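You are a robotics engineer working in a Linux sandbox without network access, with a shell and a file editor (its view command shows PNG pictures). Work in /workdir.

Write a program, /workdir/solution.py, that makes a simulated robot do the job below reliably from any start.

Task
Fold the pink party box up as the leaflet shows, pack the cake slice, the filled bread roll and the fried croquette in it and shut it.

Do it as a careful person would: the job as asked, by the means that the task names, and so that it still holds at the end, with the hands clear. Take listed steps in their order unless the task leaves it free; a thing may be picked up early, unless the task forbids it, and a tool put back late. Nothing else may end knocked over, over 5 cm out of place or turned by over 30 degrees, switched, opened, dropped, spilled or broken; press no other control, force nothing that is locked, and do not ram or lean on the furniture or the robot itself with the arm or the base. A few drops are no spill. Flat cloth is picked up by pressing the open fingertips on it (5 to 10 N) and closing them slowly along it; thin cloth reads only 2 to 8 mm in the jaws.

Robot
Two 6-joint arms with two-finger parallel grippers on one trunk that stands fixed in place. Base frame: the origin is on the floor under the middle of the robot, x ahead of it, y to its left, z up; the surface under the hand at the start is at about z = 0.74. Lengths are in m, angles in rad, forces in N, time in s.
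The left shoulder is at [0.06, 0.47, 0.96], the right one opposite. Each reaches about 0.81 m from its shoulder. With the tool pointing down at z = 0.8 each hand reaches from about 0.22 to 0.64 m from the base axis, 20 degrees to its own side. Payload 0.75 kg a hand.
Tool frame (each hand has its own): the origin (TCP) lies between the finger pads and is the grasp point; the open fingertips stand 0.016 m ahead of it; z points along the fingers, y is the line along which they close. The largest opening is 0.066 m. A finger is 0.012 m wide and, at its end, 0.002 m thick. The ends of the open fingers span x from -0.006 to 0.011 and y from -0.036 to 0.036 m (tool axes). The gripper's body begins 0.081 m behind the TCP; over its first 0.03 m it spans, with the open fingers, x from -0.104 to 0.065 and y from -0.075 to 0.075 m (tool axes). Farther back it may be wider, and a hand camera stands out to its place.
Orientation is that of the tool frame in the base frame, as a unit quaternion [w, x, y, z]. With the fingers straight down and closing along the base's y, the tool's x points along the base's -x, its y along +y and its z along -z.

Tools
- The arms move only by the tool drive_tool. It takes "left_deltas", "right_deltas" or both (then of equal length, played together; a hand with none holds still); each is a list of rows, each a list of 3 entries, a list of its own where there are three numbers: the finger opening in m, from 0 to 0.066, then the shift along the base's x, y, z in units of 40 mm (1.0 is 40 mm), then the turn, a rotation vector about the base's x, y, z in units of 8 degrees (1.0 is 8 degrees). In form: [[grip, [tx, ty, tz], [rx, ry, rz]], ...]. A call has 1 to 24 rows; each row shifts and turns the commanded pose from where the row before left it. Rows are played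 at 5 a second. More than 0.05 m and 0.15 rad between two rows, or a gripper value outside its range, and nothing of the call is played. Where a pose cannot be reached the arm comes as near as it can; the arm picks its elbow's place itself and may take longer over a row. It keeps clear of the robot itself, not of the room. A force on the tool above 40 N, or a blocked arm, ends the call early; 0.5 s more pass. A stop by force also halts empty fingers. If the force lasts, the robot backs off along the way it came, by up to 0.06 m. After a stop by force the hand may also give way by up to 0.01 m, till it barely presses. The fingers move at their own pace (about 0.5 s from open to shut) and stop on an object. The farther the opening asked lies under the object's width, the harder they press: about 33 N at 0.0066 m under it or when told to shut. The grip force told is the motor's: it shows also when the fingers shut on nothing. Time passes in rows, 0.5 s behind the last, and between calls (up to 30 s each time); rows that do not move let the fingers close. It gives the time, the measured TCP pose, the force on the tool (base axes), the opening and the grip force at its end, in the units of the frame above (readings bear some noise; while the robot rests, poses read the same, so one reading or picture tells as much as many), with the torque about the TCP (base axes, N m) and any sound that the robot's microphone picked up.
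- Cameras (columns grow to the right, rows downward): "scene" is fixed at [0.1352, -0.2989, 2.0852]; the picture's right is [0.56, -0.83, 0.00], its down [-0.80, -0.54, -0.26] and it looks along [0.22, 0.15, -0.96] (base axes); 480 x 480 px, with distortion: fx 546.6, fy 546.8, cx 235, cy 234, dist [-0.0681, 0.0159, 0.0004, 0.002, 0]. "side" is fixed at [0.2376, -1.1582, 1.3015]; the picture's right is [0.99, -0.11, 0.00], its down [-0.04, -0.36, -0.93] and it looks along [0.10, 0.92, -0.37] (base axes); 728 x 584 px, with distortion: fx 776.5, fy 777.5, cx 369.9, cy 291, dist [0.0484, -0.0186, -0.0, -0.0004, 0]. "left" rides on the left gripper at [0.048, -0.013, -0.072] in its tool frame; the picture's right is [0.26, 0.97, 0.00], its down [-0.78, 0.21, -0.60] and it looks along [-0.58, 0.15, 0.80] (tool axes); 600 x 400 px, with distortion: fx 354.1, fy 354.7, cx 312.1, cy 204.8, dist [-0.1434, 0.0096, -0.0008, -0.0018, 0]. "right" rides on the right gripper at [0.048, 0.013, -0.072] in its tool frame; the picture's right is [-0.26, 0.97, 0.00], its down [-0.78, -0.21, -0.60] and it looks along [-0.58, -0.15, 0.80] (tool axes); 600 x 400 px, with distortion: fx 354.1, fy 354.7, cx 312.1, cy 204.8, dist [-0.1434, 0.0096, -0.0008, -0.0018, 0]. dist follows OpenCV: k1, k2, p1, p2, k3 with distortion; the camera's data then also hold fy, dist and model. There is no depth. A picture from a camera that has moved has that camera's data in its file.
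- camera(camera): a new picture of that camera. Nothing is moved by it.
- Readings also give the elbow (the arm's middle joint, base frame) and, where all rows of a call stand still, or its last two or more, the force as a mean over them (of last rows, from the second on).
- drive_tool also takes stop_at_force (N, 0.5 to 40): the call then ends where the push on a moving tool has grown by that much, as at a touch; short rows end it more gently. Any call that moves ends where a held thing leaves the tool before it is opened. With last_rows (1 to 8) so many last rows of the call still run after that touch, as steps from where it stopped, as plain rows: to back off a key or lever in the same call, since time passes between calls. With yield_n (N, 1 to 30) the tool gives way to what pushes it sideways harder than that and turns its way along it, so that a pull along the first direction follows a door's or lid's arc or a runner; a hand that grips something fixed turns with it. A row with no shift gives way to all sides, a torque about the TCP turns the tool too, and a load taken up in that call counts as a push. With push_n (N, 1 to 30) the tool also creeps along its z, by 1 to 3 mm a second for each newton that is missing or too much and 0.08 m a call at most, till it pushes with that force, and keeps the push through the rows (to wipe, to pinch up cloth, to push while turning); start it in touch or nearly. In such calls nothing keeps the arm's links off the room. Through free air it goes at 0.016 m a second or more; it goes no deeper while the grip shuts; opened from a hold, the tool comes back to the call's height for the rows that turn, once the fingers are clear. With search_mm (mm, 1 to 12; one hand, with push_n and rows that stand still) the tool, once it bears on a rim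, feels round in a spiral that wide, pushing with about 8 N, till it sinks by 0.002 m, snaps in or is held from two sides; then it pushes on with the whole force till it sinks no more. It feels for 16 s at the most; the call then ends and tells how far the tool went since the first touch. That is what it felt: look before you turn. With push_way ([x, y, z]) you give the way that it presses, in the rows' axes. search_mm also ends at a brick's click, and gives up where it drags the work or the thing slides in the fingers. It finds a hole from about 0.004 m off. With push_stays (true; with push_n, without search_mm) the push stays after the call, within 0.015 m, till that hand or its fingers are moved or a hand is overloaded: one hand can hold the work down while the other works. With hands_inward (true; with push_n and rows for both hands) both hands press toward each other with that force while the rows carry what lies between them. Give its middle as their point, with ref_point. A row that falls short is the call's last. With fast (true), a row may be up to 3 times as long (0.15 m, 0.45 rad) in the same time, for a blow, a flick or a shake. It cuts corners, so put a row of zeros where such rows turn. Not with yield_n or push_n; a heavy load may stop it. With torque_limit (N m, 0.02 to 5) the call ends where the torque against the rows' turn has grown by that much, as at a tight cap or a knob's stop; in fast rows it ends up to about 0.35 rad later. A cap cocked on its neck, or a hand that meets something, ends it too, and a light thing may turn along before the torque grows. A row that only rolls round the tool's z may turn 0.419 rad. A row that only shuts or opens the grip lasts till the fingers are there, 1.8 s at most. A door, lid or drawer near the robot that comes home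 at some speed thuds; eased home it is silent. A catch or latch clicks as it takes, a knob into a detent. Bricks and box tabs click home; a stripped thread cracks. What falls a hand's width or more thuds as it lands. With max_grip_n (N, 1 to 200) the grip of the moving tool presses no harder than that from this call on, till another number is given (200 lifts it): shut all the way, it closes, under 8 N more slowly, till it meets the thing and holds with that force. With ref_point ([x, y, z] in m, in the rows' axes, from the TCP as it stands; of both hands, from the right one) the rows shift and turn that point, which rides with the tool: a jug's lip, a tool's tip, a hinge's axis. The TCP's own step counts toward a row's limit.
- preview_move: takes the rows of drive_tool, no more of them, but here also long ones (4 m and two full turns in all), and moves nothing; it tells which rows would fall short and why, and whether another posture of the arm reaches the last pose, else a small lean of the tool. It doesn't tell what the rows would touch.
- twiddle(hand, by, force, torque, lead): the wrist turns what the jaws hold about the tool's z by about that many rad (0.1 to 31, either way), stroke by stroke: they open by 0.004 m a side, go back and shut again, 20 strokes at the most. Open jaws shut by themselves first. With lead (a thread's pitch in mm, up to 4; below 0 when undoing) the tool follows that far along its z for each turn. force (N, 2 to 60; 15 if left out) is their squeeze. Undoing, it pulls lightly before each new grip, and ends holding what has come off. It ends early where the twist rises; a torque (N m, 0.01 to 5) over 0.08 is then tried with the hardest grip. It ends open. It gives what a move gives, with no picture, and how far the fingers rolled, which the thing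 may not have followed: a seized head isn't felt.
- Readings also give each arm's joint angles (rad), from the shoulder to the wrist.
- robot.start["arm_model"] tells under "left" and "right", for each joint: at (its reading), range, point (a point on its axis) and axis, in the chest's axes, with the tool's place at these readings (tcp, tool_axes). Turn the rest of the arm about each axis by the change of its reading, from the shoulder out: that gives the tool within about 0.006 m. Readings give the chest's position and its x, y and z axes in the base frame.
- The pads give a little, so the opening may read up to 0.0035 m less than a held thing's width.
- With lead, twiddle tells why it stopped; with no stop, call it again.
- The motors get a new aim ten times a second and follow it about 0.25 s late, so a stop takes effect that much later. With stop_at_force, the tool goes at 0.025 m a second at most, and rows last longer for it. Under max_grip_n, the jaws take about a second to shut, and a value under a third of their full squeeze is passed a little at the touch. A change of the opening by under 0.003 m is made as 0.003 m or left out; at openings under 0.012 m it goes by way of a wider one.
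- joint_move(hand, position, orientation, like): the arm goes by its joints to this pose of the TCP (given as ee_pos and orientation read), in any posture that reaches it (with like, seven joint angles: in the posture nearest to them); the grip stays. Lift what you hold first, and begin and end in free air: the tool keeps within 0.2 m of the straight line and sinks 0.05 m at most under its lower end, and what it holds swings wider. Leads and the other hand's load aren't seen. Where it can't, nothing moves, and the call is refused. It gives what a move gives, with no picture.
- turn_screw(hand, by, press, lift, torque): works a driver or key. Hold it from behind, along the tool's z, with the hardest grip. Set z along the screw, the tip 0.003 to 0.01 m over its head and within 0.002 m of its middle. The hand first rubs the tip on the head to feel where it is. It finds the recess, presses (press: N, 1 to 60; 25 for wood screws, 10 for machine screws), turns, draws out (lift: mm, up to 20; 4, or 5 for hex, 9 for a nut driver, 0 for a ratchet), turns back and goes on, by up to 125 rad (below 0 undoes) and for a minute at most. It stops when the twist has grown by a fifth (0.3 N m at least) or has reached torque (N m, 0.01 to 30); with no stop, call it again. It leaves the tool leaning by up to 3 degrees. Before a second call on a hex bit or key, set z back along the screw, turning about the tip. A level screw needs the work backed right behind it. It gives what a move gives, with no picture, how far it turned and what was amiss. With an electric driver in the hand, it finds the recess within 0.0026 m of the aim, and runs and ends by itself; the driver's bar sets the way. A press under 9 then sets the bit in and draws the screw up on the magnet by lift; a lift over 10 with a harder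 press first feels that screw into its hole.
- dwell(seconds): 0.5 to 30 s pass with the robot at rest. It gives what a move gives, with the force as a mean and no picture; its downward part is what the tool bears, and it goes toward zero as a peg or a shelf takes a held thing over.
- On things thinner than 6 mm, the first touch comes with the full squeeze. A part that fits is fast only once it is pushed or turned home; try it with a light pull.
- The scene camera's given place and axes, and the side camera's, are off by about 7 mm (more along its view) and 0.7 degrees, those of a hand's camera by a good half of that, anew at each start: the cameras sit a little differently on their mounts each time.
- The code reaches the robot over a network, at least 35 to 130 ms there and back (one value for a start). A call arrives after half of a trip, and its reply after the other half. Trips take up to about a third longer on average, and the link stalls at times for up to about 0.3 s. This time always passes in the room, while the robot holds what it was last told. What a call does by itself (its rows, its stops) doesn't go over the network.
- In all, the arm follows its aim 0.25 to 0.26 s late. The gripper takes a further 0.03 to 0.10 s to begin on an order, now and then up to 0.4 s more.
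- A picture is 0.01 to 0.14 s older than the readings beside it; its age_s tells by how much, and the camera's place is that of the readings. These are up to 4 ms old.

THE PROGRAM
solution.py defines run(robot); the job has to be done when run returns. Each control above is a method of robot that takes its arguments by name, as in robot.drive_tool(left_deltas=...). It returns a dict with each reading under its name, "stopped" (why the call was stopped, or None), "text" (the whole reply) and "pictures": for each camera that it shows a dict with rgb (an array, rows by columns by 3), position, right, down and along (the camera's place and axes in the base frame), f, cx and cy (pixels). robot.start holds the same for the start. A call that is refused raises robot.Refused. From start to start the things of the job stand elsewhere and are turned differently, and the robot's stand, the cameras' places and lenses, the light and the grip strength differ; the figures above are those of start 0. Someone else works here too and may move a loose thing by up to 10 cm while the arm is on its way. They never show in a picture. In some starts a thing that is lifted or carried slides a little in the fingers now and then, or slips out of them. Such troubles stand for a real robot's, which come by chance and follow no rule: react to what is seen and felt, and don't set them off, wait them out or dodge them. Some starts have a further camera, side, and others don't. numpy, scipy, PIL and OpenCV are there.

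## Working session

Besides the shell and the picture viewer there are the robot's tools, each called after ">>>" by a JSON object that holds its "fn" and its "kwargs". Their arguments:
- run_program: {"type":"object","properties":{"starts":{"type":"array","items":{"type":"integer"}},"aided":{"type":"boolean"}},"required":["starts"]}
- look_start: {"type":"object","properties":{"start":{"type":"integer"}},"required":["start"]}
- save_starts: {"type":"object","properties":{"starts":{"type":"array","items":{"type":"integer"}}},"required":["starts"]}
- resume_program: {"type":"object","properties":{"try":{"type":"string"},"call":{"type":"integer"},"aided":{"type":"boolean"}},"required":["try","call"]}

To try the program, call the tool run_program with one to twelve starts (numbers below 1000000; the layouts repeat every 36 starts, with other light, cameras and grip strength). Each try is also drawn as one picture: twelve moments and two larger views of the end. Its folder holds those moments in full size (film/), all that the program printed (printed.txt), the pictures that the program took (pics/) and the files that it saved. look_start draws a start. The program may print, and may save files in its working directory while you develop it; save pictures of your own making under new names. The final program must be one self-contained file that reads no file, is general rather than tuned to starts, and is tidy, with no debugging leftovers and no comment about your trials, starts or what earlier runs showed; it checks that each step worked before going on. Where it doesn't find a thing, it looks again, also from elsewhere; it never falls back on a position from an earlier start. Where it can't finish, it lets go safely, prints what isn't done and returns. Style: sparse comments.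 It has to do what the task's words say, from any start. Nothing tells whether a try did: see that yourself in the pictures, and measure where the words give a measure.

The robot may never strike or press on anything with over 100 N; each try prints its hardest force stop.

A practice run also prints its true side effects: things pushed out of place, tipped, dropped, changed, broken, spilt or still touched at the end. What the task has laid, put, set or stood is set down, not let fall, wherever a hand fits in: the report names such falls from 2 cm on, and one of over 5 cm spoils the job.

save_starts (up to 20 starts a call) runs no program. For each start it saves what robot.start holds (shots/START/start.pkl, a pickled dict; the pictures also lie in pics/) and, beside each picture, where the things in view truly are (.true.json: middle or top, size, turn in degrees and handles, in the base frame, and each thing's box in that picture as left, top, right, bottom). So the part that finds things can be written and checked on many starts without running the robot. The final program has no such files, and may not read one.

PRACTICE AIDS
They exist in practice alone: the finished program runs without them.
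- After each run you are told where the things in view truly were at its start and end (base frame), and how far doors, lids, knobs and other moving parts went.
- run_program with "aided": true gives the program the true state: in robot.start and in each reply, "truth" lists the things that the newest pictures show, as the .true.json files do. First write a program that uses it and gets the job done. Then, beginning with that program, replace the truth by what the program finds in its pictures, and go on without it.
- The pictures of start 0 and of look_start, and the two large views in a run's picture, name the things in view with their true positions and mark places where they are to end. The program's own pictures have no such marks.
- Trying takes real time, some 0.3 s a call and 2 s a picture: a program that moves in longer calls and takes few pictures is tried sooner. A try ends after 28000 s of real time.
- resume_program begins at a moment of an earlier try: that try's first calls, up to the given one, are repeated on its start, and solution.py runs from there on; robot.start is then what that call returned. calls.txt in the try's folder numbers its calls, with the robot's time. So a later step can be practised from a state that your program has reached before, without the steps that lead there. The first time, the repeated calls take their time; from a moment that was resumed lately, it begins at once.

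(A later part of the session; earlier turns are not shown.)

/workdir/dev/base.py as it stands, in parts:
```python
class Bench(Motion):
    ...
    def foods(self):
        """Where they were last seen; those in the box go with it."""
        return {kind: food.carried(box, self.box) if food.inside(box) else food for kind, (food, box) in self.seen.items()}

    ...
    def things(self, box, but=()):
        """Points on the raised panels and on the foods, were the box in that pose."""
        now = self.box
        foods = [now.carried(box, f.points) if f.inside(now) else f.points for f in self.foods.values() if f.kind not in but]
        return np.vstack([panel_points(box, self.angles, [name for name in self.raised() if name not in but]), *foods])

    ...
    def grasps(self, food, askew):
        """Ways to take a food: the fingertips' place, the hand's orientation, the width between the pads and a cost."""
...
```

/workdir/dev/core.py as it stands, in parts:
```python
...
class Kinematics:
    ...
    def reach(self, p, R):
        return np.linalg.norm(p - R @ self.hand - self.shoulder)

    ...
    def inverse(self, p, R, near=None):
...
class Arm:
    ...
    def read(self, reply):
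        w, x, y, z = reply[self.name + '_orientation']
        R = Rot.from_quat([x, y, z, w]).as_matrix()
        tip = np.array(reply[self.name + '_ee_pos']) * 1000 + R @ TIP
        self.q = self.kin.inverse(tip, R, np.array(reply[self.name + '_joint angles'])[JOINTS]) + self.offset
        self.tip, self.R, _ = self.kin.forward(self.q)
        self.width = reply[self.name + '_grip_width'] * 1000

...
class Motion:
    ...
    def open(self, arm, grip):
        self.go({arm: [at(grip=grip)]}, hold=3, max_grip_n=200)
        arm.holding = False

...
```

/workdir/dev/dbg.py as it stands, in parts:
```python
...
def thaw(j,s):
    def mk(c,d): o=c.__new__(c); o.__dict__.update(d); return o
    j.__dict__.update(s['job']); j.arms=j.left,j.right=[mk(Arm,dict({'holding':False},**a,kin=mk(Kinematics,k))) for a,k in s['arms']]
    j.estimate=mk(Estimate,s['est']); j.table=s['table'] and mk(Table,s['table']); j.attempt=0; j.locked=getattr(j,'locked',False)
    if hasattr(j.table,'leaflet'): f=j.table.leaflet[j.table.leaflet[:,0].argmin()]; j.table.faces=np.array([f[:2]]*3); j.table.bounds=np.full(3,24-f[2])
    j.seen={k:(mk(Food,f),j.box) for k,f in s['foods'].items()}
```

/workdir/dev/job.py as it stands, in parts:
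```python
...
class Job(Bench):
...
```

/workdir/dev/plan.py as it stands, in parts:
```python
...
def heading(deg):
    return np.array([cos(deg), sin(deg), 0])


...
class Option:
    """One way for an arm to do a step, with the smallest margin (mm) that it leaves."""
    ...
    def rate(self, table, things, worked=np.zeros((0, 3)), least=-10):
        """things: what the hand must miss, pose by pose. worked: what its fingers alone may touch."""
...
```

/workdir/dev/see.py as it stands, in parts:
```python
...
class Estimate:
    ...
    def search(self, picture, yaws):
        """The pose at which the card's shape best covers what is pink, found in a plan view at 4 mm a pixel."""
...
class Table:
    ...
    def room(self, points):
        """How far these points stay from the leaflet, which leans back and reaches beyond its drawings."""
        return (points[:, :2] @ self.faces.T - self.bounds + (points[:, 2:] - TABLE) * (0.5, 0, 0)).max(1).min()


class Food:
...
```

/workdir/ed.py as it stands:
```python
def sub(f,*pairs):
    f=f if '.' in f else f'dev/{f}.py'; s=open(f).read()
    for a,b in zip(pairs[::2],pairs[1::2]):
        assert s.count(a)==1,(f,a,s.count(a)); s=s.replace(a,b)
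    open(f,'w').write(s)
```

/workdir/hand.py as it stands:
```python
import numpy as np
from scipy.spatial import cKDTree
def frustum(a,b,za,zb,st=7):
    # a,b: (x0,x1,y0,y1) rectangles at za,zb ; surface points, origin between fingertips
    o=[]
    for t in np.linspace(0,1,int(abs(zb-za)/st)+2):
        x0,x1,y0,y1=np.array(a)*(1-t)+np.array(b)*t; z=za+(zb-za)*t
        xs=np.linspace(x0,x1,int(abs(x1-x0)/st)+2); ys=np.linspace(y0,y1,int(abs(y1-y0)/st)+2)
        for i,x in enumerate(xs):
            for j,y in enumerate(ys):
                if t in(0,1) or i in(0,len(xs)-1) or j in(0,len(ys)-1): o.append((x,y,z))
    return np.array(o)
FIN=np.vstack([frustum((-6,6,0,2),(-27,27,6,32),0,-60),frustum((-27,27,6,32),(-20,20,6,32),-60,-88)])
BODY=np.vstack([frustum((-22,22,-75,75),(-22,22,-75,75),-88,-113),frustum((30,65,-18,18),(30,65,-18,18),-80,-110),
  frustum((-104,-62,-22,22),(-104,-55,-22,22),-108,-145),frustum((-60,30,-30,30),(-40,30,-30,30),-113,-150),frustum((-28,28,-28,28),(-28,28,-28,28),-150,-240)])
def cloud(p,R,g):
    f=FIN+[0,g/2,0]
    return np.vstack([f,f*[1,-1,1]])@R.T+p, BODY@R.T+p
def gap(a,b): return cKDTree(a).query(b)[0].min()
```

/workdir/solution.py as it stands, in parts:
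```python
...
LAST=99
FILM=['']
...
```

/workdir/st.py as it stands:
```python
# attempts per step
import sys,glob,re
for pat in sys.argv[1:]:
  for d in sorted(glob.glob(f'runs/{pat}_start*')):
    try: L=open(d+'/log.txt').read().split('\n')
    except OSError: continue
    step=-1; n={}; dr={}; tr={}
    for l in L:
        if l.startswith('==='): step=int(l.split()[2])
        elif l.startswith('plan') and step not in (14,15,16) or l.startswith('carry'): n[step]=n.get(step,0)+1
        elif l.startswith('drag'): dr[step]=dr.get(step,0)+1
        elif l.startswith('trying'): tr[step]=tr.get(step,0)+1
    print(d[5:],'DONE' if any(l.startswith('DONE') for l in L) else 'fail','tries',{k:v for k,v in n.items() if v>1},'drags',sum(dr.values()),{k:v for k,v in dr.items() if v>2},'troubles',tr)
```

```bash
cd /workdir && ls runs | tail -3 && python3 st.py 092 && grep -v '^  #' runs/092_start115/log.txt | cut -c1-190 | sed -n '1,60p'
```

```text
092_start121
092_start122
092_start123
092_start112 DONE tries {1: 3, 2: 2, 16: 2} drags 6 {} troubles {16: 1}
092_start113 DONE tries {1: 3, 2: 2} drags 9 {} troubles {}
092_start114 DONE tries {1: 4, 2: 2} drags 6 {} troubles {1: 1}
092_start115 fail tries {1: 2} drags 0 {} troubles {1: 6}
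092_start116 DONE tries {1: 2, 2: 2} drags 6 {} troubles {}
092_start117 DONE tries {1: 4, 2: 2, 16: 2} drags 6 {} troubles {1: 1, 16: 1}
092_start118 DONE tries {1: 3, 2: 2, 16: 2} drags 7 {} troubles {16: 1}
092_start119 DONE tries {1: 3, 2: 2} drags 5 {} troubles {}
092_start120 DONE tries {1: 3, 2: 2} drags 7 {} troubles {}
092_start121 DONE tries {2: 2} drags 8 {} troubles {}
092_start122 DONE tries {2: 2} drags 6 {} troubles {}
092_start123 DONE tries {1: 3, 2: 2} drags 5 {} troubles {1: 1}
=== step 0 find the things from call 0 cpu 0
#6 inspect 517/0 at 396,71,-41 err [ 1.2 -3.2  0.1] | box=395,74,-41
#9 calibrate 114/0 at 396,72,-41 err [ 1.  -1.9  0.1] |
#12 calibrate 109/0 at 396,75,-41 err [ 1.4  0.6 -0.2] |
#14 calibrate 53/0 at 396,76,-41 err [ 0.6  1.8 -0.2] |
#18 calibrate 50/0 at 396,75,-41 err [ 0.6  1.4 -0.1] |
#21 calibrate 73/0 at 396,76,-41 err [ 0.5  1.7 -0.1] |
#24 calibrate 18/0 at 396,76,-41 err [ 0.6  1.7 -0.1] |
#28 calibrate 44/0 at 395,76,-41 err [ 0.4  1.7 -0.1] |
#31 calibrate 23/1 at 395,75,-41 err [-0.1  1.3 -0.2] |
#35 calibrate 38/0 at 395,76,-41 err [ 0.3  1.6 -0.2] |
#38 calibrate 138/0 at 395,75,-41 err [ 0.4  1.4 -0.1] |
#40 calibrate 134/0 at 396,76,-41 err [1.2 2.  0. ] |
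#42 calibrate 105/0 at 398,77,-41 err [2.9 3.4 0.2] |
#45 calibrate 83/4 at 398,77,-41 err [2.9 3.4 0.2] |
#48 calibrate 127/0 at 398,77,-41 err [2.9 3.4 0.2] |
cal left mount [ 1.7  0.7 -2.7]+-[0.7 0.9 1.1] dq [ 0.7 -0.3  0.3 -3.1 -0.1  1. ] right mount [-0.9 -1.6  1.3]+-[1.1 1.2 1.7] dq [ 0.9  0.4 -0.2 -1.7 -1.7 -1.8]
#51 survey 203/0 at 398,77,-41 err [2.9 3.4 0.2] |
table 238.0 -500.0 foods cake [612. -80.] err [4.2 2.5] 0 t0 brea [ 380. -221.] err [3.9 2.7] 25 t0 croq [ 502. -186.] err [3.9 2.6] 1 t0
=== step 1 clear the table from call 54 cpu 6
grasp brea [ 382. -221.] err [6.5 3.2] 25 t0
carry [ 380. -280.] m=28 r:28(j7) c=0 z=[0. 0.] b=[ 1. -0.] 0
close brea [ 383. -221.] err [6.6 3.4] 25 t0 shift [0.1 0.2] z [-0.  0.]
carried brea [ 377. -279.] err [6.4 3. ] 25 t0 in box axes [ 217.2 -283.3]
grasp croq [ 505. -187.] err [6.7 1.9] 1 t0
carry [ 500. -280.] m=30 r:30(j5) c=0 z=[0. 0.] b=[-1.   0.2] 0
close croq [ 504. -187.] err [6.3 2.3] 1 t0 shift [-0.4  0.4] z [0. 0.]
carried croq [ 501. -279.] err [6.7 2.8] 0 t0 in box axes [ 310.8 -202.9]
trying again: no way is found to move the cake slice
#84 inspect 520/0 at 398,78,-41 err [3.  3.6 0.3] |
table 238.0 -500.0 foods cake [612. -80.] err [3.7 2.8] 1 t0 brea [ 376. -279.] err [4.6 2.8] 25 t0 croq [ 498. -278.] err [4.5 3.7] -1 t0
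trying again: no way is found to move the cake slice
#90 inspect 516/0 at 398,77,-41 err [3.  3.5 0.3] |
table 238.0 -500.0 foods cake [611. -80.] err [3.3 3. ] 0 t0 brea [ 376. -279.] err [4.7 2.9] 25 t0 croq [ 499. -278.] err [4.6 3.8] -0 t0
trying again: no way is found to move the cake slice
#96 inspect 519/0 at 398,78,-41 err [3.  3.6 0.3] |
table 238.0 -500.0 foods cake [611. -80.] err [3.  3.2] 1 t0 brea [ 376. -279.] err [4.7 2.9] 25 t0 croq [ 499. -278.] err [4.7 4.1] -1 t0
trying again: no way is found to move the cake slice
#102 inspect 516/0 at 398,78,-41 err [2.9 3.8 0.3] |
table 238.0 -500.0 foods cake [611. -80.] err [3.3 3. ] 0 t0 brea [ 376. -279.] err [4.6 3. ] 25 t0 croq [ 499. -278.] err [4.8 4.1] -1 t0
trying again: no way is found to move the cake slice
#108 inspect 522/0 at 398,78,-41 err [2.9 3.6 0.3] |
table 238.0 -500.0 foods cake [611. -80.] err [3.3 3. ] 0 t0 brea [ 376. -279.] err [4.6 3. ] 25 t0 croq [ 499. -278.] err [4.8 4.1] -1 t0
trying again: no way is found to move the cake slice
#114 inspect 517/0 at 398,78,-41 err [2.9 3.6 0.3] |
table 238.0 -500.0 foods cake [611. -80.] err [3.  3.2] 1 t0 brea [ 376. -279.] err [4.7 3. ] 25 t0 croq [ 499. -278.] err [4.8 4.3] -0 t0
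NOT DONE clear the table
```

```bash
cd /workdir && cat dev/plan.py; grep -n "class Food" -A48 dev/see.py
```

```text
PLATFORM = 184.0, 833.0      # front edge and top of the robot's own base plate
COLUMN = 90.0       # radius of the column beneath that plate
SIGHT = np.array([-sin(22), 0, cos(22)])      # from a hand's camera through the gap between its fingers


def lean(toward, deg):
    return rot(np.cross(Z, toward), deg)


def down(bulk):
    """Fingers down, with the hand's bulky side (tool -x) facing that way."""
    return frame(-Z, np.cross(Z, bulk))


def heading(deg):
    return np.array([cos(deg), sin(deg), 0])


def home(arm, p):
    d = arm.kin.shoulder - p
    return np.arctan2(d[1], d[0]) / D


def pad(R, side, grip=OPEN):
    """From the tip of the finger on that side to the point between the tips."""
    return -np.sign(side @ R[:, 1]) * R[:, 1] * grip / 2


def hand_blocks(grip):
    """The hand as blocks (x, y and z ranges) about the point between the tips: body first, then fingers."""
    blocks = [(-22, 22, -75, 75, -113, -88), (22, 65, -18, 18, -110, -80), (-104, -55, -22, 22, -145, -108),
              (-55, 30, -30, 30, -150, -113), (-28, 28, -28, 28, -240, -150)]
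    for w, y0, y1, z0, z1 in ((12, 1, 11, -25, -12), (17, 3, 17, -38, -25), (22, 4, 24, -52, -38), (26, 5, 31, -88, -52)):
        blocks += [(-w, w, grip / 2 + y0, grip / 2 + y1, z0, z1), (-w, w, -grip / 2 - y1, -grip / 2 - y0, z0, z1)]
    blocks = np.array(blocks, float).reshape(-1, 3, 2)
    return blocks.mean(2), np.diff(blocks)[..., 0] / 2


GRID = np.array([(x, y, z) for x in (-1, 0, 1) for y in (-1, -0.5, 0, 0.5, 1) for z in (-1, 0, 1)])


def block_gap(local, centres, halves):
    d = np.abs(local[:, None] - centres) - halves
    return np.min(np.linalg.norm(np.maximum(d, 0), axis=2) + np.minimum(d.max(2), 0), initial=99)


def jaw_gap(points, p, R, grip):
    """How far these points stay from the fingertips and from the room between the fingers."""
    return block_gap((points - p) @ R, [(0, 0, -45)], (7, grip / 2 + 2, 45))


class Hand:
    def __init__(self, p, R, grip):
        self.p, self.R = p, R
        self.centres, self.halves = hand_blocks(grip)
        self.points = (self.centres[:, None] + self.halves[:, None] * GRID).reshape(-1, 3) @ R.T + p
        self.body = self.points[:5 * len(GRID)]

    def gap(self, points, blocks=slice(None)):
        local = (points - self.p) @ self.R
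        return block_gap(local[np.linalg.norm(local + 100 * Z, axis=1) < 200], self.centres[blocks], self.halves[blocks])


class Option:
    """One way for an arm to do a step, with the smallest margin (mm) that it leaves."""
    reach, margin, graze, line, shared, hands = 592, 99, 4, 0, None, None

    def __init__(self, arm, poses, cost=0.0, **data):
        self.arm, self.poses, self.cost = arm, poses, cost
        self.__dict__.update(data)
        self.p, self.R, self.grip = poses[0]

    def margins(self, table, things, worked):
        kin, q = self.arm.kin, None
        self.why = 'given'  #DEV
        yield self.margin
        self.why = 'reach'  #DEV
        yield self.reach - max(kin.reach(p, R) for p, R, _ in self.poses)
        for i, pose in enumerate(self.poses):
            hand = Hand(*pose)
            self.hands.append(hand)
            self.why = 'platform'  #DEV
            yield np.maximum(hand.points[:, 0] - PLATFORM[0], hand.points[:, 2] - PLATFORM[1]).min() - 10
            self.why = 'table'  #DEV
            yield min(hand.body[:, 2].min() - TABLE - 5, table.room(hand.points))
            self.why = 'things'  #DEV
            yield min(hand.gap(things[min(i, len(things) - 1)]) + self.graze, hand.gap(worked, slice(5)))
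        for p, R, _ in self.poses:
            q = kin.inverse(p, R, q)
            self.why = 'j' + str(np.argmin((q - self.arm.limits) * [[1], [-1]]))  #DEV
            yield min(np.min((q - self.arm.limits) * [[1], [-1]]) / D * 2 - 7, q[4] / D - 10)

    def rate(self, table, things, worked=np.zeros((0, 3)), least=-10):
        """things: what the hand must miss, pose by pose. worked: what its fingers alone may touch."""
        if self.hands is None:
            self.hands = []
            why = 'given'  #DEV
            for margin in self.margins(table, things, worked):
                if margin < self.margin: why = self.why  #DEV
                self.margin = min(self.margin, margin)
                if margin <= least:
                    self.margin = -np.inf
                    break
            self.why = why  #DEV
        return self

    @property
    def merit(self):
        return worth(self.margin) - self.cost


def worth(margin):
    return min(margin, 18) - max(10 - margin, 0)


def ranked(options):
    return sorted((o for o in options if o.margin > -np.inf), key=lambda o: -o.merit)


def choose(workers, holders, match, rate, least=-10):
    """The best matching pair of options that keeps the hands apart, after its smallest margin."""
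    best, choice, holders, most = -np.inf, (-np.inf, None, None), sorted(holders, key=lambda o: o.cost), worth(99)
    for w in ranked(workers):
        for h in holders:
            if w.merit + 2 * most - h.cost <= best:
                break
            if w.arm is not h.arm and match(w, h) and w.merit + rate(h).merit + most > best:
                apart = min(min(a.gap(h.hands[0].points), h.hands[0].gap(a.points)) for a in w.hands[:w.shared]) - 8
                if w.merit + h.merit + worth(apart) > best and apart > least:
                    best, choice = w.merit + h.merit + worth(apart), (min(w.margin, h.margin, apart), w, h)
    return choice
275:class Food:
276-    # length, width, height and corner radius
277-    SIZES = {'cake slice': (54, 42, 28, 1), 'bread roll': (51, 51, 28, 25), 'croquette': (58, 24, 21, 9)}
278-
279-    def __init__(self, kind, centre, axis):
280-        self.kind, self.centre, self.axis = kind, np.r_[centre[:2], TABLE], axis
281-        self.length, self.width, self.height, corner = self.SIZES[kind]
282-        half = np.array([self.length, self.width]) / 2
283-        flat = np.stack(np.meshgrid(*np.linspace(-half, half, 9).T), -1).reshape(-1, 2)
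284-        core = np.clip(flat, corner - half, half - corner)
285-        flat = core + (flat - core) / np.maximum(np.linalg.norm(flat - core, axis=1, keepdims=True) / corner, 1)
286-        self.points = self.centre + flat @ [axis, np.cross(Z, axis)] + Z * (self.height - min(corner, 6))
287-
288-    def inside(self, box):
289-        return (np.abs((self.centre - box.c) @ box.R) < (80, 62, 1)).all()
290-
291-    def carried(self, box, other):
292-        return Food(self.kind, box.carried(other, self.centre), other.R @ box.R.T @ self.axis)
293-
294-    def gap(self, points):
295-        return np.linalg.norm(self.points[:, None, :2] - points[:, :2], axis=2).min(initial=999)
296-
297-
298-def patch_shape(points, smear=np.zeros(3)):
299-    """A patch's middle, long axis, length and width, less the smear of its height in a slanted view."""
300-    values, vectors = np.linalg.eigh((np.cov(points.T) - np.outer(smear, smear) / 16)[:2, :2])
301-    return points.mean(0), np.r_[vectors[:, 1], 0], *(4 * np.sqrt(np.maximum(values[::-1], 1)))
302-
303-
304-def find_cake(picture, table, *window):
305-    """By the row of three blue dots on its icing."""
306-    grid, pixels, seen = picture.plan(30, *window)
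307-    step, turns = window[-1], np.array([rot(Z, a) for a in range(0, 180, 6)])
308-    blue = np.where(sample(picture.light, pixels) > 0.5, -sample(picture.yellow, pixels), -1).astype(np.float32)
309-    seen &= (grid[..., 0] > table.near) & (grid[..., 1] > table.right)
310-    spots = np.argwhere(seen & (blue > 0.04) & (cv2.morphologyEx(blue, cv2.MORPH_TOPHAT, square(16 / step)) > 0.02))[:30000]
311-    if not len(spots):
312-        return []
313-    pattern = np.array([(x, y, 0) for y in (0, -12, 12) for x in (-15, 0, 15)]) @ turns.transpose(0, 2, 1)
314-    values = sample(blue, (spots[:, None] + pattern[..., :2].reshape(-1, 2) / step)[..., ::-1]).reshape(-1, len(turns), 9)
315-    score = (values[..., :3].min(2) - np.maximum(values[..., 3:].max(2), 0)) * (values.min(2) > -0.3)
316-    spot, way = np.unravel_index(score.argmax(), score.shape)
317-    if score.max() < 0.025:
318-        return []
319-    near = (np.abs((grid - grid[tuple(spots[spot])]) @ turns[way])[..., :2] < (24, 11)).all(2)
320-    dots = near & (blue > values[spot, way, :3].min() - score.max() / 2)
321-    return [Food('cake slice', *patch_shape(grid[dots])[:2])]
322-
323-
```

```bash
cd /workdir && cat dry.py | head -40; cat fmap.py | head -50
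```

```text
import sys,pickle
from hand import *
STATE=None
for n in ['core','model','dbg']+sys.argv[1].split(',')+[sys.argv[2]]: exec(open(f'dev/{n}.py').read())
def boxcloud(pose,angles):
    o={}
    for n,(R,t) in panel_frames(angles).items():
        poly=np.array(PANELS[n][3],np.float32); lo,hi=poly.min(0),poly.max(0)
        g=[(x,y,1.5) for x in np.linspace(lo[0],hi[0],int((hi[0]-lo[0])/5)+2) for y in np.linspace(lo[1],hi[1],int((hi[1]-lo[1])/5)+2) if cv2.pointPolygonTest(poly,(float(x),float(y)),True)>-0.5]
        o[n]=(np.array(g)@R.T+t)@pose.R.T+pose.c
    return o
class Dry(Motion):
    def __init__(s):
        st=pickle.load(open('shots/0/start.pkl','rb')); super().__init__(None,st); s.mem={}; s.n=0; s.angles={}; s.pose=Pose(*map(float,sys.argv[3:6])); s.strict=False; s.T={}
        for a in(s.left,s.right):
            a.read=lambda r,a=a:(setattr(a,'q',a.aim_q.copy()),setattr(a,'tip',a.aim()[0]),setattr(a,'R',a.aim()[1]),setattr(a,'width',a.grip))
            def row(p,R,g,f,a=a,old=a.row):
                r=old(p,R,g,f); a.trace.append((p,R,g,a.aim_q.copy())); return r
            a.row=row
    def drive(s,**k): return {'stopped':None,'text':''}
    def pic(s,c): pass
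    def say(s,t): pass
    def box(s): return s.pose
    def go(s,ways,tag=None,**k):
        for a in(s.left,s.right): a.trace=[]
        super().go(ways,**k); s.n+=1
        n=max(len(a.trace) for a in(s.left,s.right))
        for a in(s.left,s.right): a.trace=a.trace or [(*a.aim(),a.grip,a.aim_q)]*n
        bc=boxcloud(s.pose,s.angles); names=[k for k,v in bc.items() for _ in v]; tree=cKDTree(np.vstack(list(bc.values())))
        hh=999; w={a:dict(tab=999,plat=999,lim=999,q5=999,reach=0,body=(999,''),fin=(999,''),far=0) for a in ways}
        for i in range(n):
            c={a:cloud(*a.trace[i][:3]) for a in(s.left,s.right)}
            hh=min(hh,gap(*[np.vstack(v) for v in c.values()]))
            for a in ways:
                p,R,g,q=a.trace[i]; f,b=c[a]; d=w[a]; al=np.vstack([f,b])
                d['tab']=min(d['tab'],b[:,2].min()-TABLE); d['plat']=min(d['plat'],np.maximum(al[:,0]-184,al[:,2]-833).min())
                d['far']=max(d['far'],(al[:,0]-0.5*(al[:,2]-TABLE)).max())
                d['lim']=min(d['lim'],np.minimum(q-a.kin.range[:,0],a.kin.range[:,1]-q).min()/D); d['q5']=min(d['q5'],abs(q[4])/D); d['reach']=max(d['reach'],a.kin.reach(p,R))
                for key,pts in(('body',b),('fin',f[(f-p)@R[:,2]<-20])):
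                    dd,ii=tree.query(pts); j=dd.argmin()
# fmap.py libs 'angles' 'op' xs ys yaws [leaf]
import sys,pickle
STATE=None
for n in ['core','model','dbg']+sys.argv[1].split(','): exec(open(f'dev/{n}.py').read())
class M(Motion):
    mapping=True
    def __init__(s): super().__init__(None,pickle.load(open('shots/0/start.pkl','rb')))
    def box(s): return s.pose
m=M(); S={('side',1):70,('side',-1):70}; BE={('ear',1,1):85,('ear',-1,1):85}; FE={('ear',1,-1):85,('ear',-1,-1):85}
m.angles=eval(sys.argv[2]); xs,ys,yaws=(eval(a) for a in sys.argv[4:7])
if len(sys.argv)>7: LEAF=float(sys.argv[7])
print(sys.argv[3])
for yaw in yaws:
    for x in xs:
        o=[]
        for y in ys:
            m.pose=Pose(x,y,yaw)
            try: eval(sys.argv[3])
            except StopIteration as e:
                w,h=e.args[0]; o.append(f"{w.arm.name[0]}{w.margin:3.0f}{w.why[:3]}/{h.margin:3.0f}{h.why[:3]}/{w.apart:3.0f}")
            except TypeError: o.append('        -        ')
        print(f'{yaw:4d} {x}',' | '.join(o))
```

```bash
cd /workdir && cat > ld.py <<'EOF'
import sys,pickle
STATE=None;LAST=99;FILM=[]
for n in ('core','model','see','plan','base','job','dbg'): exec(open(f'dev/{n}.py').read())
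def load(run,k):
    d=pickle.load(open(f'runs/{run}/state.pkl','rb'))[k][0]; j=Job.__new__(Job); thaw(j,d); j.note=lambda *a:None; return j
EOF
cat > /tmp/t.py <<'EOF'
from ld import *
from collections import Counter
j=load('092_start115',1)
k=j.right.kin; print(k.shoulder,k.upper,k.fore,k.hand,np.degrees(j.right.limits).round())
f=j.foods['cake slice']; print(f.centre,f.axis)
for p,R,w,c in j.grasps(f,True):
    o=Option(j.right,[(p,R,66)]).rate(j.table,[j.things(j.box,['cake slice'])],least=-100)
    if k.reach(p,R)<625: print(w,R[:,2].round(2),-R[:,0].round(1),round(k.reach(p,R)),round(o.margin),o.why,np.degrees(k.inverse(p,R)).round())
print(j.table.room(f.centre[None]))
EOF
PYTHONPATH=. python3 /tmp/t.py; grep -n "class Table" -A62 dev/see.py; grep -h -A3 'grasp cake' runs/0*_start7/log.txt | head
```

```text
246:class Table:
247-    """The table's near and right edges and the leaflet that stands on it, from a scene picture."""
248-
249-    def __init__(self, picture, blank):
250-        grid, pixels, seen = picture.plan(0, (550, 0), (400, 700), 4)
251-        x, y, top = grid[:, 0, 0], grid[0, :, 1], picture.bare(pixels)
252-        self.near = x[(top[:, (y > -300) & (y < 400)].mean(1) < 0.25) & (x < 400)].max(initial=x[0])
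253-        self.right = y[(top[(x > self.near + 20) & (x < 650)].mean(0) < 0.2) & (y < -250)].max(initial=y[0])
254-        prints = seen & (sample(picture.pink, pixels) > 0.15) & ~grown(sample(blank, pixels) > 0, 5)
255-        prints &= (grid[..., 0] > self.near + 200) & (grid[..., 1] > self.right + 40)
256-        prints = cv2.erode(prints.astype(np.uint8), square(3)) > 0
257-        if prints.sum() < 100:
258-            raise Trouble('the leaflet is not in view')
259-        hull = ConvexHull(grid[max(blobs(prints, grown(prints, 11)), key=np.sum)][:, :2])
260-        nx, ny, _ = hull.equations[np.argmax(-hull.equations[:, 0] * np.ptp(hull.points[hull.simplices, 1], axis=1))]
261-        self.faces = np.array([(nx, ny), (-ny, nx), (ny, -nx)])
262-        self.bounds = (hull.points @ self.faces.T).max(0) + (24, 45, 30)
263-
264-    def widen(self, picture):
265-        """Follow the top to the right in a further picture, since it may run out of the scene camera's view."""
266-        grid, pixels, _ = picture.plan(0, (480, self.right - 80), (160, 80), 4)
267-        top = picture.bare(pixels) & (np.abs(sample(picture.pink, pixels)) < 0.15)
268-        self.right = grid[0, top.mean(0) < 0.2, 1].max(initial=self.right - 160)
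269-
270-    def room(self, points):
271-        """How far these points stay from the leaflet, which leans back and reaches beyond its drawings."""
272-        return (points[:, :2] @ self.faces.T - self.bounds + (points[:, 2:] - TABLE) * (0.5, 0, 0)).max(1).min()
273-
274-
275-class Food:
276-    # length, width, height and corner radius
277-    SIZES = {'cake slice': (54, 42, 28, 1), 'bread roll': (51, 51, 28, 25), 'croquette': (58, 24, 21, 9)}
278-
279-    def __init__(self, kind, centre, axis):
280-        self.kind, self.centre, self.axis = kind, np.r_[centre[:2], TABLE], axis
281-        self.length, self.width, self.height, corner = self.SIZES[kind]
282-        half = np.array([self.length, self.width]) / 2
283-        flat = np.stack(np.meshgrid(*np.linspace(-half, half, 9).T), -1).reshape(-1, 2)
284-        core = np.clip(flat, corner - half, half - corner)
285-        flat = core + (flat - core) / np.maximum(np.linalg.norm(flat - core, axis=1, keepdims=True) / corner, 1)
286-        self.points = self.centre + flat @ [axis, np.cross(Z, axis)] + Z * (self.height - min(corner, 6))
287-
288-    def inside(self, box):
289-        return (np.abs((self.centre - box.c) @ box.R) < (80, 62, 1)).all()
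290-
291-    def carried(self, box, other):
292-        return Food(self.kind, box.carried(other, self.centre), other.R @ box.R.T @ self.axis)
293-
294-    def gap(self, points):
295-        return np.linalg.norm(self.points[:, None, :2] - points[:, :2], axis=2).min(initial=999)
296-
297-
298-def patch_shape(points, smear=np.zeros(3)):
299-    """A patch's middle, long axis, length and width, less the smear of its height in a slanted view."""
300-    values, vectors = np.linalg.eigh((np.cov(points.T) - np.outer(smear, smear) / 16)[:2, :2])
301-    return points.mean(0), np.r_[vectors[:, 1], 0], *(4 * np.sqrt(np.maximum(values[::-1], 1)))
302-
303-
304-def find_cake(picture, table, *window):
305-    """By the row of three blue dots on its icing."""
306-    grid, pixels, seen = picture.plan(30, *window)
307-    step, turns = window[-1], np.array([rot(Z, a) for a in range(0, 180, 6)])
308-    blue = np.where(sample(picture.light, pixels) > 0.5, -sample(picture.yellow, pixels), -1).astype(np.float32)
grasp cake [610. -82.] err [1.9 0.1] -0 t0
carry [ 500. -360.] m=5 r:5(j7) c=11 z=[0.1 0.6] b=[-0.2 -0.7] 0
  #82 carry r:e=[3 1 4] F=[-10  -5   2] g=66 |
  #83 carry r:e=[2 3 3] F=[-11  -6   3] g=66 |
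--
grasp cake [611. -81.] err [3.4 0.6] -0 t0
carry [ 500. -360.] m=4 r:4(j7) c=11 z=[0.1 0.6] b=[-0.2 -0.7] 0
  #81 carry r:e=[1 1 1] F=[-10  -5   3] g=66 |
  #82 carry r:e=[1 1 1] F=[-12  -7   3] g=66 |
--Traceback (most recent call last):
  File "/tmp/t.py", line 1, in <module>
    from ld import *
  File "/workdir/ld.py", line 3, in <module>
    for n in ('core','model','see','plan','base','job','dbg'): exec(open(f'dev/{n}.py').read())
                                                               ~~~~^^^^^^^^^^^^^^^^^^^^^^^^^^^^
  File "<string>", line 11, in <module>
ModuleNotFoundError: No module named 'cv2'
```

```bash
cd /workdir && cat > /tmp/e.py <<'EOF'
from ed import sub
sub('base',"""        ways = {'cake slice': [(90, 42, 0), (0, 54, 6)], 'croquette': [(90, 24, 0), (60, 30, 8), (120, 30, 8), (0, 58, 14)],
""","""        ways = {'cake slice': [(90, 42, 0), (0, 54, 6), (62, 53, 10), (118, 53, 10)],
                'croquette': [(90, 24, 0), (60, 30, 8), (120, 30, 8), (0, 58, 14)],
""","33, -33, 40, -40):","33, -33, 40, -40, 46, -46):")
EOF
python3 /tmp/e.py; cat > t1.py <<'EOF'
from ld import *
j=load('092_start115',1)
k=j.right.kin
j.table.bounds=j.table.bounds-500
for kind in Food.SIZES:
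  print(kind)
  for y in (-400,-300,-200,-100,0,50,100):
    out=[]
    for yaw in range(0,180,15):
        lo,hi=300,900
        while hi-lo>4:
            x=(lo+hi)/2; f=Food(kind,np.array([x,y,740.]),heading(yaw))
            ok=any(Option(j.right,[(p,R,66)]).rate(j.table,[np.zeros((0,3))],least=-2).margin>-2 for p,R,w,c in j.grasps(f,True) if k.reach(p,R)<594)
            lo,hi=(x,hi) if ok else (lo,x)
        out.append(int(lo))
    print(y,min(out),max(out))
EOF
python3 t1.py; python3 - <<'EOF'
import glob,json
import numpy as np
P=[]
for d in sorted(glob.glob('shots/*')):
    fs=glob.glob(d+'/pics/*scene*.true.json')
    if not fs: continue
    t=json.load(open(fs[0])); t=t['things'] if isinstance(t,dict) and 'things' in t else t
    for x in t:
        if any(k in x['name'] for k in('cake','roll','croq')): P.append((np.hypot(x['centre'][0]-.06,x['centre'][1]+.47),d[6:],x['name'][:6],x['centre'][:2],np.hypot(*x['centre'][:2])))
print(len(P)); 
for p in sorted(P)[-12:]: print(p)
print(max(p[4] for p in P))
EOF
```

```text
cake slice
-400 761 780
-300 735 764
-200 714 731
-100 653 684
0 581 611
50 529 564
100 478 508
bread roll
-400 778 780
-300 759 761
-200 731 731
-100 677 682
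0 607 611
50 557 562
100 506 506
croquette
-400 764 780
-300 740 764
-200 717 731
-100 658 682
0 585 611
50 534 564
100 485 508
108
(np.float64(0.6314942596730393), '2', 'cake s', [0.501, -0.018], np.float64(0.501323249012052))
(np.float64(0.6323938646128693), '1', 'cake s', [0.549, -0.069], np.float64(0.553319076121545))
(np.float64(0.6376362599476287), '23', 'cake s', [0.566, -0.082], np.float64(0.5719090836837617))
(np.float64(0.6389436594880648), '4', 'filled', [0.528, -0.035], np.float64(0.5291587663452246))
(np.float64(0.6391908948037355), '12', 'filled', [0.547, -0.056], np.float64(0.5498590728541269))
(np.float64(0.643645865363866), '5', 'fried ', [0.482, 0.016], np.float64(0.4822654870504419))
(np.float64(0.6564891469019117), '25', 'fried ', [0.607, -0.107], np.float64(0.616358661819561))
(np.float64(0.6643982239590951), '6', 'cake s', [0.605, -0.09], np.float64(0.611657583947097))
(np.float64(0.6714521576404383), '7', 'cake s', [0.608, -0.082], np.float64(0.613504686208671))
(np.float64(0.6731715977371594), '22', 'fried ', [0.538, 0.004], np.float64(0.5380148696829856))
(np.float64(0.6772665649506108), '9', 'fried ', [0.613, -0.079], np.float64(0.6180695753715758))
(np.float64(0.689779674968754), '6', 'filled', [0.52, 0.044], np.float64(0.5218582182930532))
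0.6728127525545275
```

```bash
cd /workdir && sed -n '/=== step 1 /,/=== step 2/p' runs/092_start117/log.txt | cut -c1-170 | head -70; for s in 112 114 117 118 123; do echo "--- $s"; grep -B4 -A6 'trying' runs/092_start$s/log.txt | grep -v '^  #' | cut -c1-150; done
```

```text
=== step 1 clear the table from call 36 cpu 4
grasp cake [ 616. -192.] err [ 2.7 -1. ] 0 t0
carry [ 500. -280.] m=16 r:16(j7) c=5 z=[0.3 0.2] b=[-0.7 -0.6] 0
  #40 carry r:e=[2 2 5] F=[-1  0  2] g=66 |
close cake [ 617. -193.] err [ 4.1 -1.8] 1 t0 shift [ 1.4 -0.7] z [0.3 0.3]
  #42 carry r:e=[2 3 4] F=[-9 -5  2] g=66 |
  #43 shut r:e=[4 5 5] F=[-2 -3  3] g=36 |
  #44 carry r:e=[-2  0 -3] F=[13  4 -4] g=36 |
  #45 carry r:e=[3 1 1] F=[-10  -3   2] g=36 |
  #46 carry r:e=[-1 -2  1] F=[-10  -3   5] g=36 |
  #47 open r:e=[1 0 0] F=[-2 -1  2] g=49 |
  #48 carry r:e=[ 1 -4 -2] F=[14  5 -2] g=66 |
carried cake [ 506. -278.] err [0.  3.4] 0 t0 in box axes [-122.4 -503.2]
grasp brea [ 305. -174.] err [1.2 5.1] -63 t0
carry [ 300. -280.] m=20 r:20(j8) c=0 z=[0. 0.] b=[ 1. -0.] 0
  #52 carry r:e=[0 0 1] F=[-4 -4  1] g=66 |
close brea [ 305. -174.] err [1.1 5.4] -63 t0 shift [-0.   0.3] z [-0. -0.]
  #54 carry r:e=[ 0 -1  1] F=[1 1 1] g=66 |
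  #55 shut r:e=[ 0 -2 -2] F=[2 3 3] g=42 |
  #56 carry r:e=[ 0 -2 -2] F=[ 2  1 -3] g=42 |
  #57 carry r:e=[0 0 0] F=[ 1 -1  2] g=42 |
  #58 carry r:e=[-1 -1  0] F=[-1  0  2] g=42 |
  #59 open r:e=[-1  0 -1] F=[-1 -1  2] g=58 |
  #60 carry r:e=[ 1  0 -1] F=[ 5  3 -2] g=66 |
carried brea [ 296. -276.] err [2.  4.6] -73 t0 in box axes [-321.7 -437. ]
grasp croq [617. -78.] err [4.3 0.7] -0 t0
carry [ 400. -280.] m=14 r:14(j7) c=20 z=[0.4 0.5] b=[-0.5 -0.6] 0
  #65 carry r:e=[1 2 4] F=[-7 -4  3] g=66 |
close croq [618. -79.] err [4.9 0.3] -0 t0 shift [ 0.6 -0.4] z [0.4 0.5]
  #67 carry r:e=[ 6  4 18] F=[-9 -7 11] g=66 |
  #68 shut r:e=[ 6  8 19] F=[-4 -4  9] g=54 |
  #69 carry r:e=[-1  0 -4] F=[ 5  2 -4] g=0 |
  #70 carry r:e=[ 1 -1  0] F=[-5  0  3] g=0 |
trying again: the croquette has slipped
  #71 open r:e=[1 0 0] F=[-5  0  3] g=22 |
  #72 let_go r:e=[-1  0 -2] F=[ 5  1 -4] g=22 |
  #73 let_go r:e=[-4  1 -2] F=[ 0  2 -5] g=22 |
#78 inspect 491/0 at 466,239,18 err [1.  6.8 0.1] |
table 238.0 -452.0 foods cake [ 510. -275.] err [4. 6.] 2 t0 brea [ 297. -275.] err [3.3 5.6] -73 t0 croq [626. -57.] err [1.9 7.1] -0 t0
grasp croq [628. -64.] err [ 3.5 -0.1] -0 t0
carry [ 420. -280.] m=8 r:8(j7) c=20 z=[0.5 0.5] b=[-0.5 -0.5] 0
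  #84 carry r:e=[2 0 6] F=[-8 -5  2] g=66 |
close croq [628. -64.] err [4.1 0.2] 1 t0 shift [0.6 0.3] z [0.5 0.5]
  #86 carry r:e=[0 3 2] F=[-9 -6  3] g=66 |
  #87 shut r:e=[0 5 3] F=[-4 -3  4] g=55 |
  #88 carry r:e=[-3  2 -5] F=[ 6  1 -4] g=55 |
  #89 carry r:e=[ 1  0 -2] F=[-5 -1  3] g=55 |
  #90 carry r:e=[ 3 -1  1] F=[-5 -1  3] g=55 |
  #91 open r:e=[ 4 -1  1] F=[-4  0  2] g=65 |
  #92 carry r:e=[ 0 -1  0] F=[ 0 -1 -4] g=65 |
carried croq [ 428. -285.] err [4.6 1.1] 0 t0 in box axes [-198.9 -486. ]
=== step 2 fold up a side from call 93 cpu 11
--- 112
grasp cake [ 322. -281.] err [-1.4  1. ] -1 t0
carry [410.   1.] m=6 r:6(things) c=4 z=[0. 0.] b=[-1. -0.] 0
close cake [ 316. -281.] err [-6.7  0.7] -1 t0 shift [-5.3 -0.3] z [ 0. -0.]
trying again: the cake slice has moved
#470 inspect 844/4 at 385,9,-1 err [-2.5 -1.5 -0.6] |
table 182.0 -452.0 foods cake [ 322. -280.] err [-0.7  2. ] 0 t0 croq [389.  48.] err [-2.8 -0.3] 1 t0 brea [350.   6.] err [-2.8 -0.9] -76 t0
plan [385.   9.  -1.] m=23 l:23(j7) c=0 z=[-0.  -0.6] b=[ 1. -0.] 0 r:26(j7) c=0 z=[0.  0.8] b=[ 1. -0.] 0
grasp cake [ 322. -281.] err [-1.5  0.8] -0 t0
carry [415.  -1.] m=5 r:5(reach) c=3 z=[0. 0.] b=[-1. -0.] 0
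--- 114
grasp cake [604. -93.] err [-0.6 -3. ] 0 t0
carry [ 500. -280.] m=12 r:12(j7) c=13 z=[0.6 0. ] b=[-0.8 -0. ] 0
close cake [ 635. -142.] err [-1.   3.4] 4 t0 shift [ 30.5 -48.5] z [0.7 0. ]
trying again: the cake slice has moved
#46 inspect 575/0 at 431,327,-2 err [ 5.7 -4.  -1. ] |
table 238.0 -416.0 foods cake [ 640. -161.] err [-1.6 -7.2] -0 t0 croq [521. -49.] err [ 0.1 -5.2] -1 t0 brea [522.  38.] err [ 1.9 -5.5] -4 t0
grasp cake [ 639. -156.] err [-2.5 -1.8] 0 t0
carry [ 500. -280.] m=18 r:18(j7) c=15 z=[0.6 0. ] b=[-0.8 -0. ] 0
--- 117
trying again: the croquette has slipped
#78 inspect 491/0 at 466,239,18 err [1.  6.8 0.1] |
table 238.0 -452.0 foods cake [ 510. -275.] err [4. 6.] 2 t0 brea [ 297. -275.] err [3.3 5.6] -73 t0 croq [626. -57.] err [1.9 7.1] -0 t0
grasp croq [628. -64.] err [ 3.5 -0.1] -0 t0
--
grasp cake [ 505. -281.] err [-0.5  0.2] -0 t0
carry [405.   5.] m=7 r:7(j7) c=3 z=[0. 0.] b=[-1.  0.] 0
close cake [ 500. -281.] err [-6.1 -0.2] -1 t0 shift [-5.5 -0.4] z [-0. -0.]
trying again: the cake slice has moved
#475 inspect 874/2 at 380,11,-2 err [-1.5  1.5  0.2] |
table 238.0 -452.0 foods cake [ 505. -278.] err [-1.1  3.4] -0 t0 brea [342.  14.] err [-0.  4.] -73 t0 croq [384.  51.] err [-1.1  3. ] 0 t0
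plan [380.  11.  -2.] m=23 l:23(j7) c=0 z=[-0.  -0.6] b=[ 1. -0.] 0 r:24(j7) c=0 z=[0.  0.8] b=[ 1. -0.] 0
grasp cake [ 506. -281.] err [-0.2 -0.2] -0 t0
carry [405.   4.] m=7 r:7(j7) c=3 z=[0. 0.] b=[-1.  0.] 0
--- 118
plan [383.  11.  -1.] m=23 l:23(j7) c=0 z=[-0.  -0.6] b=[ 1. -0.] 0 r:25(j7) c=0 z=[0.  0.8] b=[ 1. -0.] 0
grasp cake [ 329. -279.] err [1.7 1.1] 1 t0
carry [408.   1.] m=7 r:7(things) c=4 z=[0. 0.] b=[-1.  0.] 0
trying again: the cake slice is not where it should be
#473 inspect 843/2 at 383,10,-1 err [-1.7  1.4 -0.1] |
table 230.0 -456.0 foods cake [ 303. -229.] err [0.  2.4] 1 t0 brea [346.  10.] err [-0.5  1.6] 8 t0 croq [388.  48.] err [-1.7  1.2] 1 t0
plan [383.  10.  -1.] m=23 l:23(j7) c=0 z=[-0.  -0.6] b=[ 1. -0.] 0 r:25(j7) c=0 z=[0.  0.8] b=[ 1. -0.] 0
grasp cake [ 304. -230.] err [0.9 1.1] 0 t0
carry [408.  -0.] m=7 r:7(things) c=4 z=[0. 0.] b=[-1.  0.] 0
--- 123
=== step 1 clear the table from call 55 cpu 6
grasp croq [ 304. -231.] err [-1.8  1.7] -1 t0
carry [ 300. -280.] m=20 r:20(j8) c=1 z=[0. 0.] b=[ 0.2 -1. ] 0
trying again: the croquette is not where it should be
#66 inspect 385/1 at 326,37,21 err [ 0.5  2.1 -0.2] |
table 194.0 -504.0 foods cake [ 518. -127.] err [-1.1  0. ] -1 t0 croq [ 327. -327.] err [-1.8  2.7] -0 t0 brea [ 465. -206.] err [-0.9  1.3] -17 t0
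grasp brea [ 466. -207.] err [0.4 0.2] -17 t0
carry [ 460. -280.] m=37 r:37(j7) c=1 z=[0. 0.] b=[0.9 0.5] 0
```

```bash
cd /workdir && grep -h '^trying' runs/0[6-9]*/log.txt runs/081*/printed.txt | cut -c1-90 | sort | uniq -c | sort -rn; python3 - <<'EOF'
import glob,re
import numpy as np
E=[]
for f in glob.glob('runs/0[7-9]*/log.txt'):
    L=open(f).read().split('\n')
    for i,l in enumerate(L):
        if l.startswith('close') and 'carry r:e=' in L[i+1]:
            e=np.array(re.search(r'e=\[(.*?)\]',L[i+1]).group(1).split(),float); E.append((e[2],f[5:-8],l[:10],l[l.index(' z '):]))
z=np.array([e[0] for e in E]); print(len(z),np.percentile(z,[0,5,50,95,99,100])); print(sorted(E)[-6:])
EOF
```

```text
     32 trying again: no place is found for the next step
     17 trying again: the box has moved
     16 trying again: the box is not found
      8 trying again: the cake slice has moved
      8 trying again: a pose is out of reach
      7 trying again: something is in the way of the fingers
      6 trying again: the croquette is not held well
      6 trying again: no way is found to move the cake slice
      6 trying again: no room is found for the bread roll
      4 trying again: stopped in row 15 (right hand): the force on the tool passed its limit at 40
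      3 trying again: the croquette has moved
      3 trying again: the cake slice is not where it should be
      2 trying again: the bread roll has slipped
      2 trying again: no way is found to move the bread roll
      1 trying again: the croquette is not where it should be
      1 trying again: the croquette has slipped
      1 trying again: the bread roll is not where it should be
      1 trying again: stopped in row 9 (right hand): the force on the tool passed its limit at 42 
      1 trying again: stopped in row 4 (right hand): the force on the tool passed its limit at 40 
      1 trying again: stopped in row 3 (left hand): the force on the tool passed its limit at 40 N
      1 trying again: stopped in row 2 (right hand): the held thing left the tool; the commanded p
      1 trying again: stopped in row 2 (right hand): the force on the tool passed its limit at 46 
      1 trying again: stopped in row 2 (left hand): the force on the tool passed its limit at 40 N
      1 trying again: stopped in row 16 (right hand): the held thing left the tool; the commanded 
      1 trying again: stopped in row 15 (right hand): the force on the tool passed its limit at 47
      1 trying again: stopped in row 15 (right hand): the force on the tool passed its limit at 43
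      1 trying again: stopped in row 1 (right hand): the force on the tool passed its limit at 44 
      1 trying again: stopped in row 1 (right hand): the force on the tool passed its limit at 42 
      1 trying again: a side is out of reach
144 [-2.   -1.    0.    3.    5.57 18.  ]
[(np.float64(3.0), '092_start120', 'close brea', ' z [0.2 0.4]'), (np.float64(4.0), '077_start28', 'close brea', ' z [0.4 0. ]'), (np.float64(4.0), '092_start117', 'close cake', ' z [0.3 0.3]'), (np.float64(5.0), '092_start121', 'close cake', ' z [-0.1  0.4]'), (np.float64(6.0), '077_start26', 'close croq', ' z [ 0.2 -0.1]'), (np.float64(18.0), '092_start117', 'close croq', ' z [0.4 0.5]')]
```

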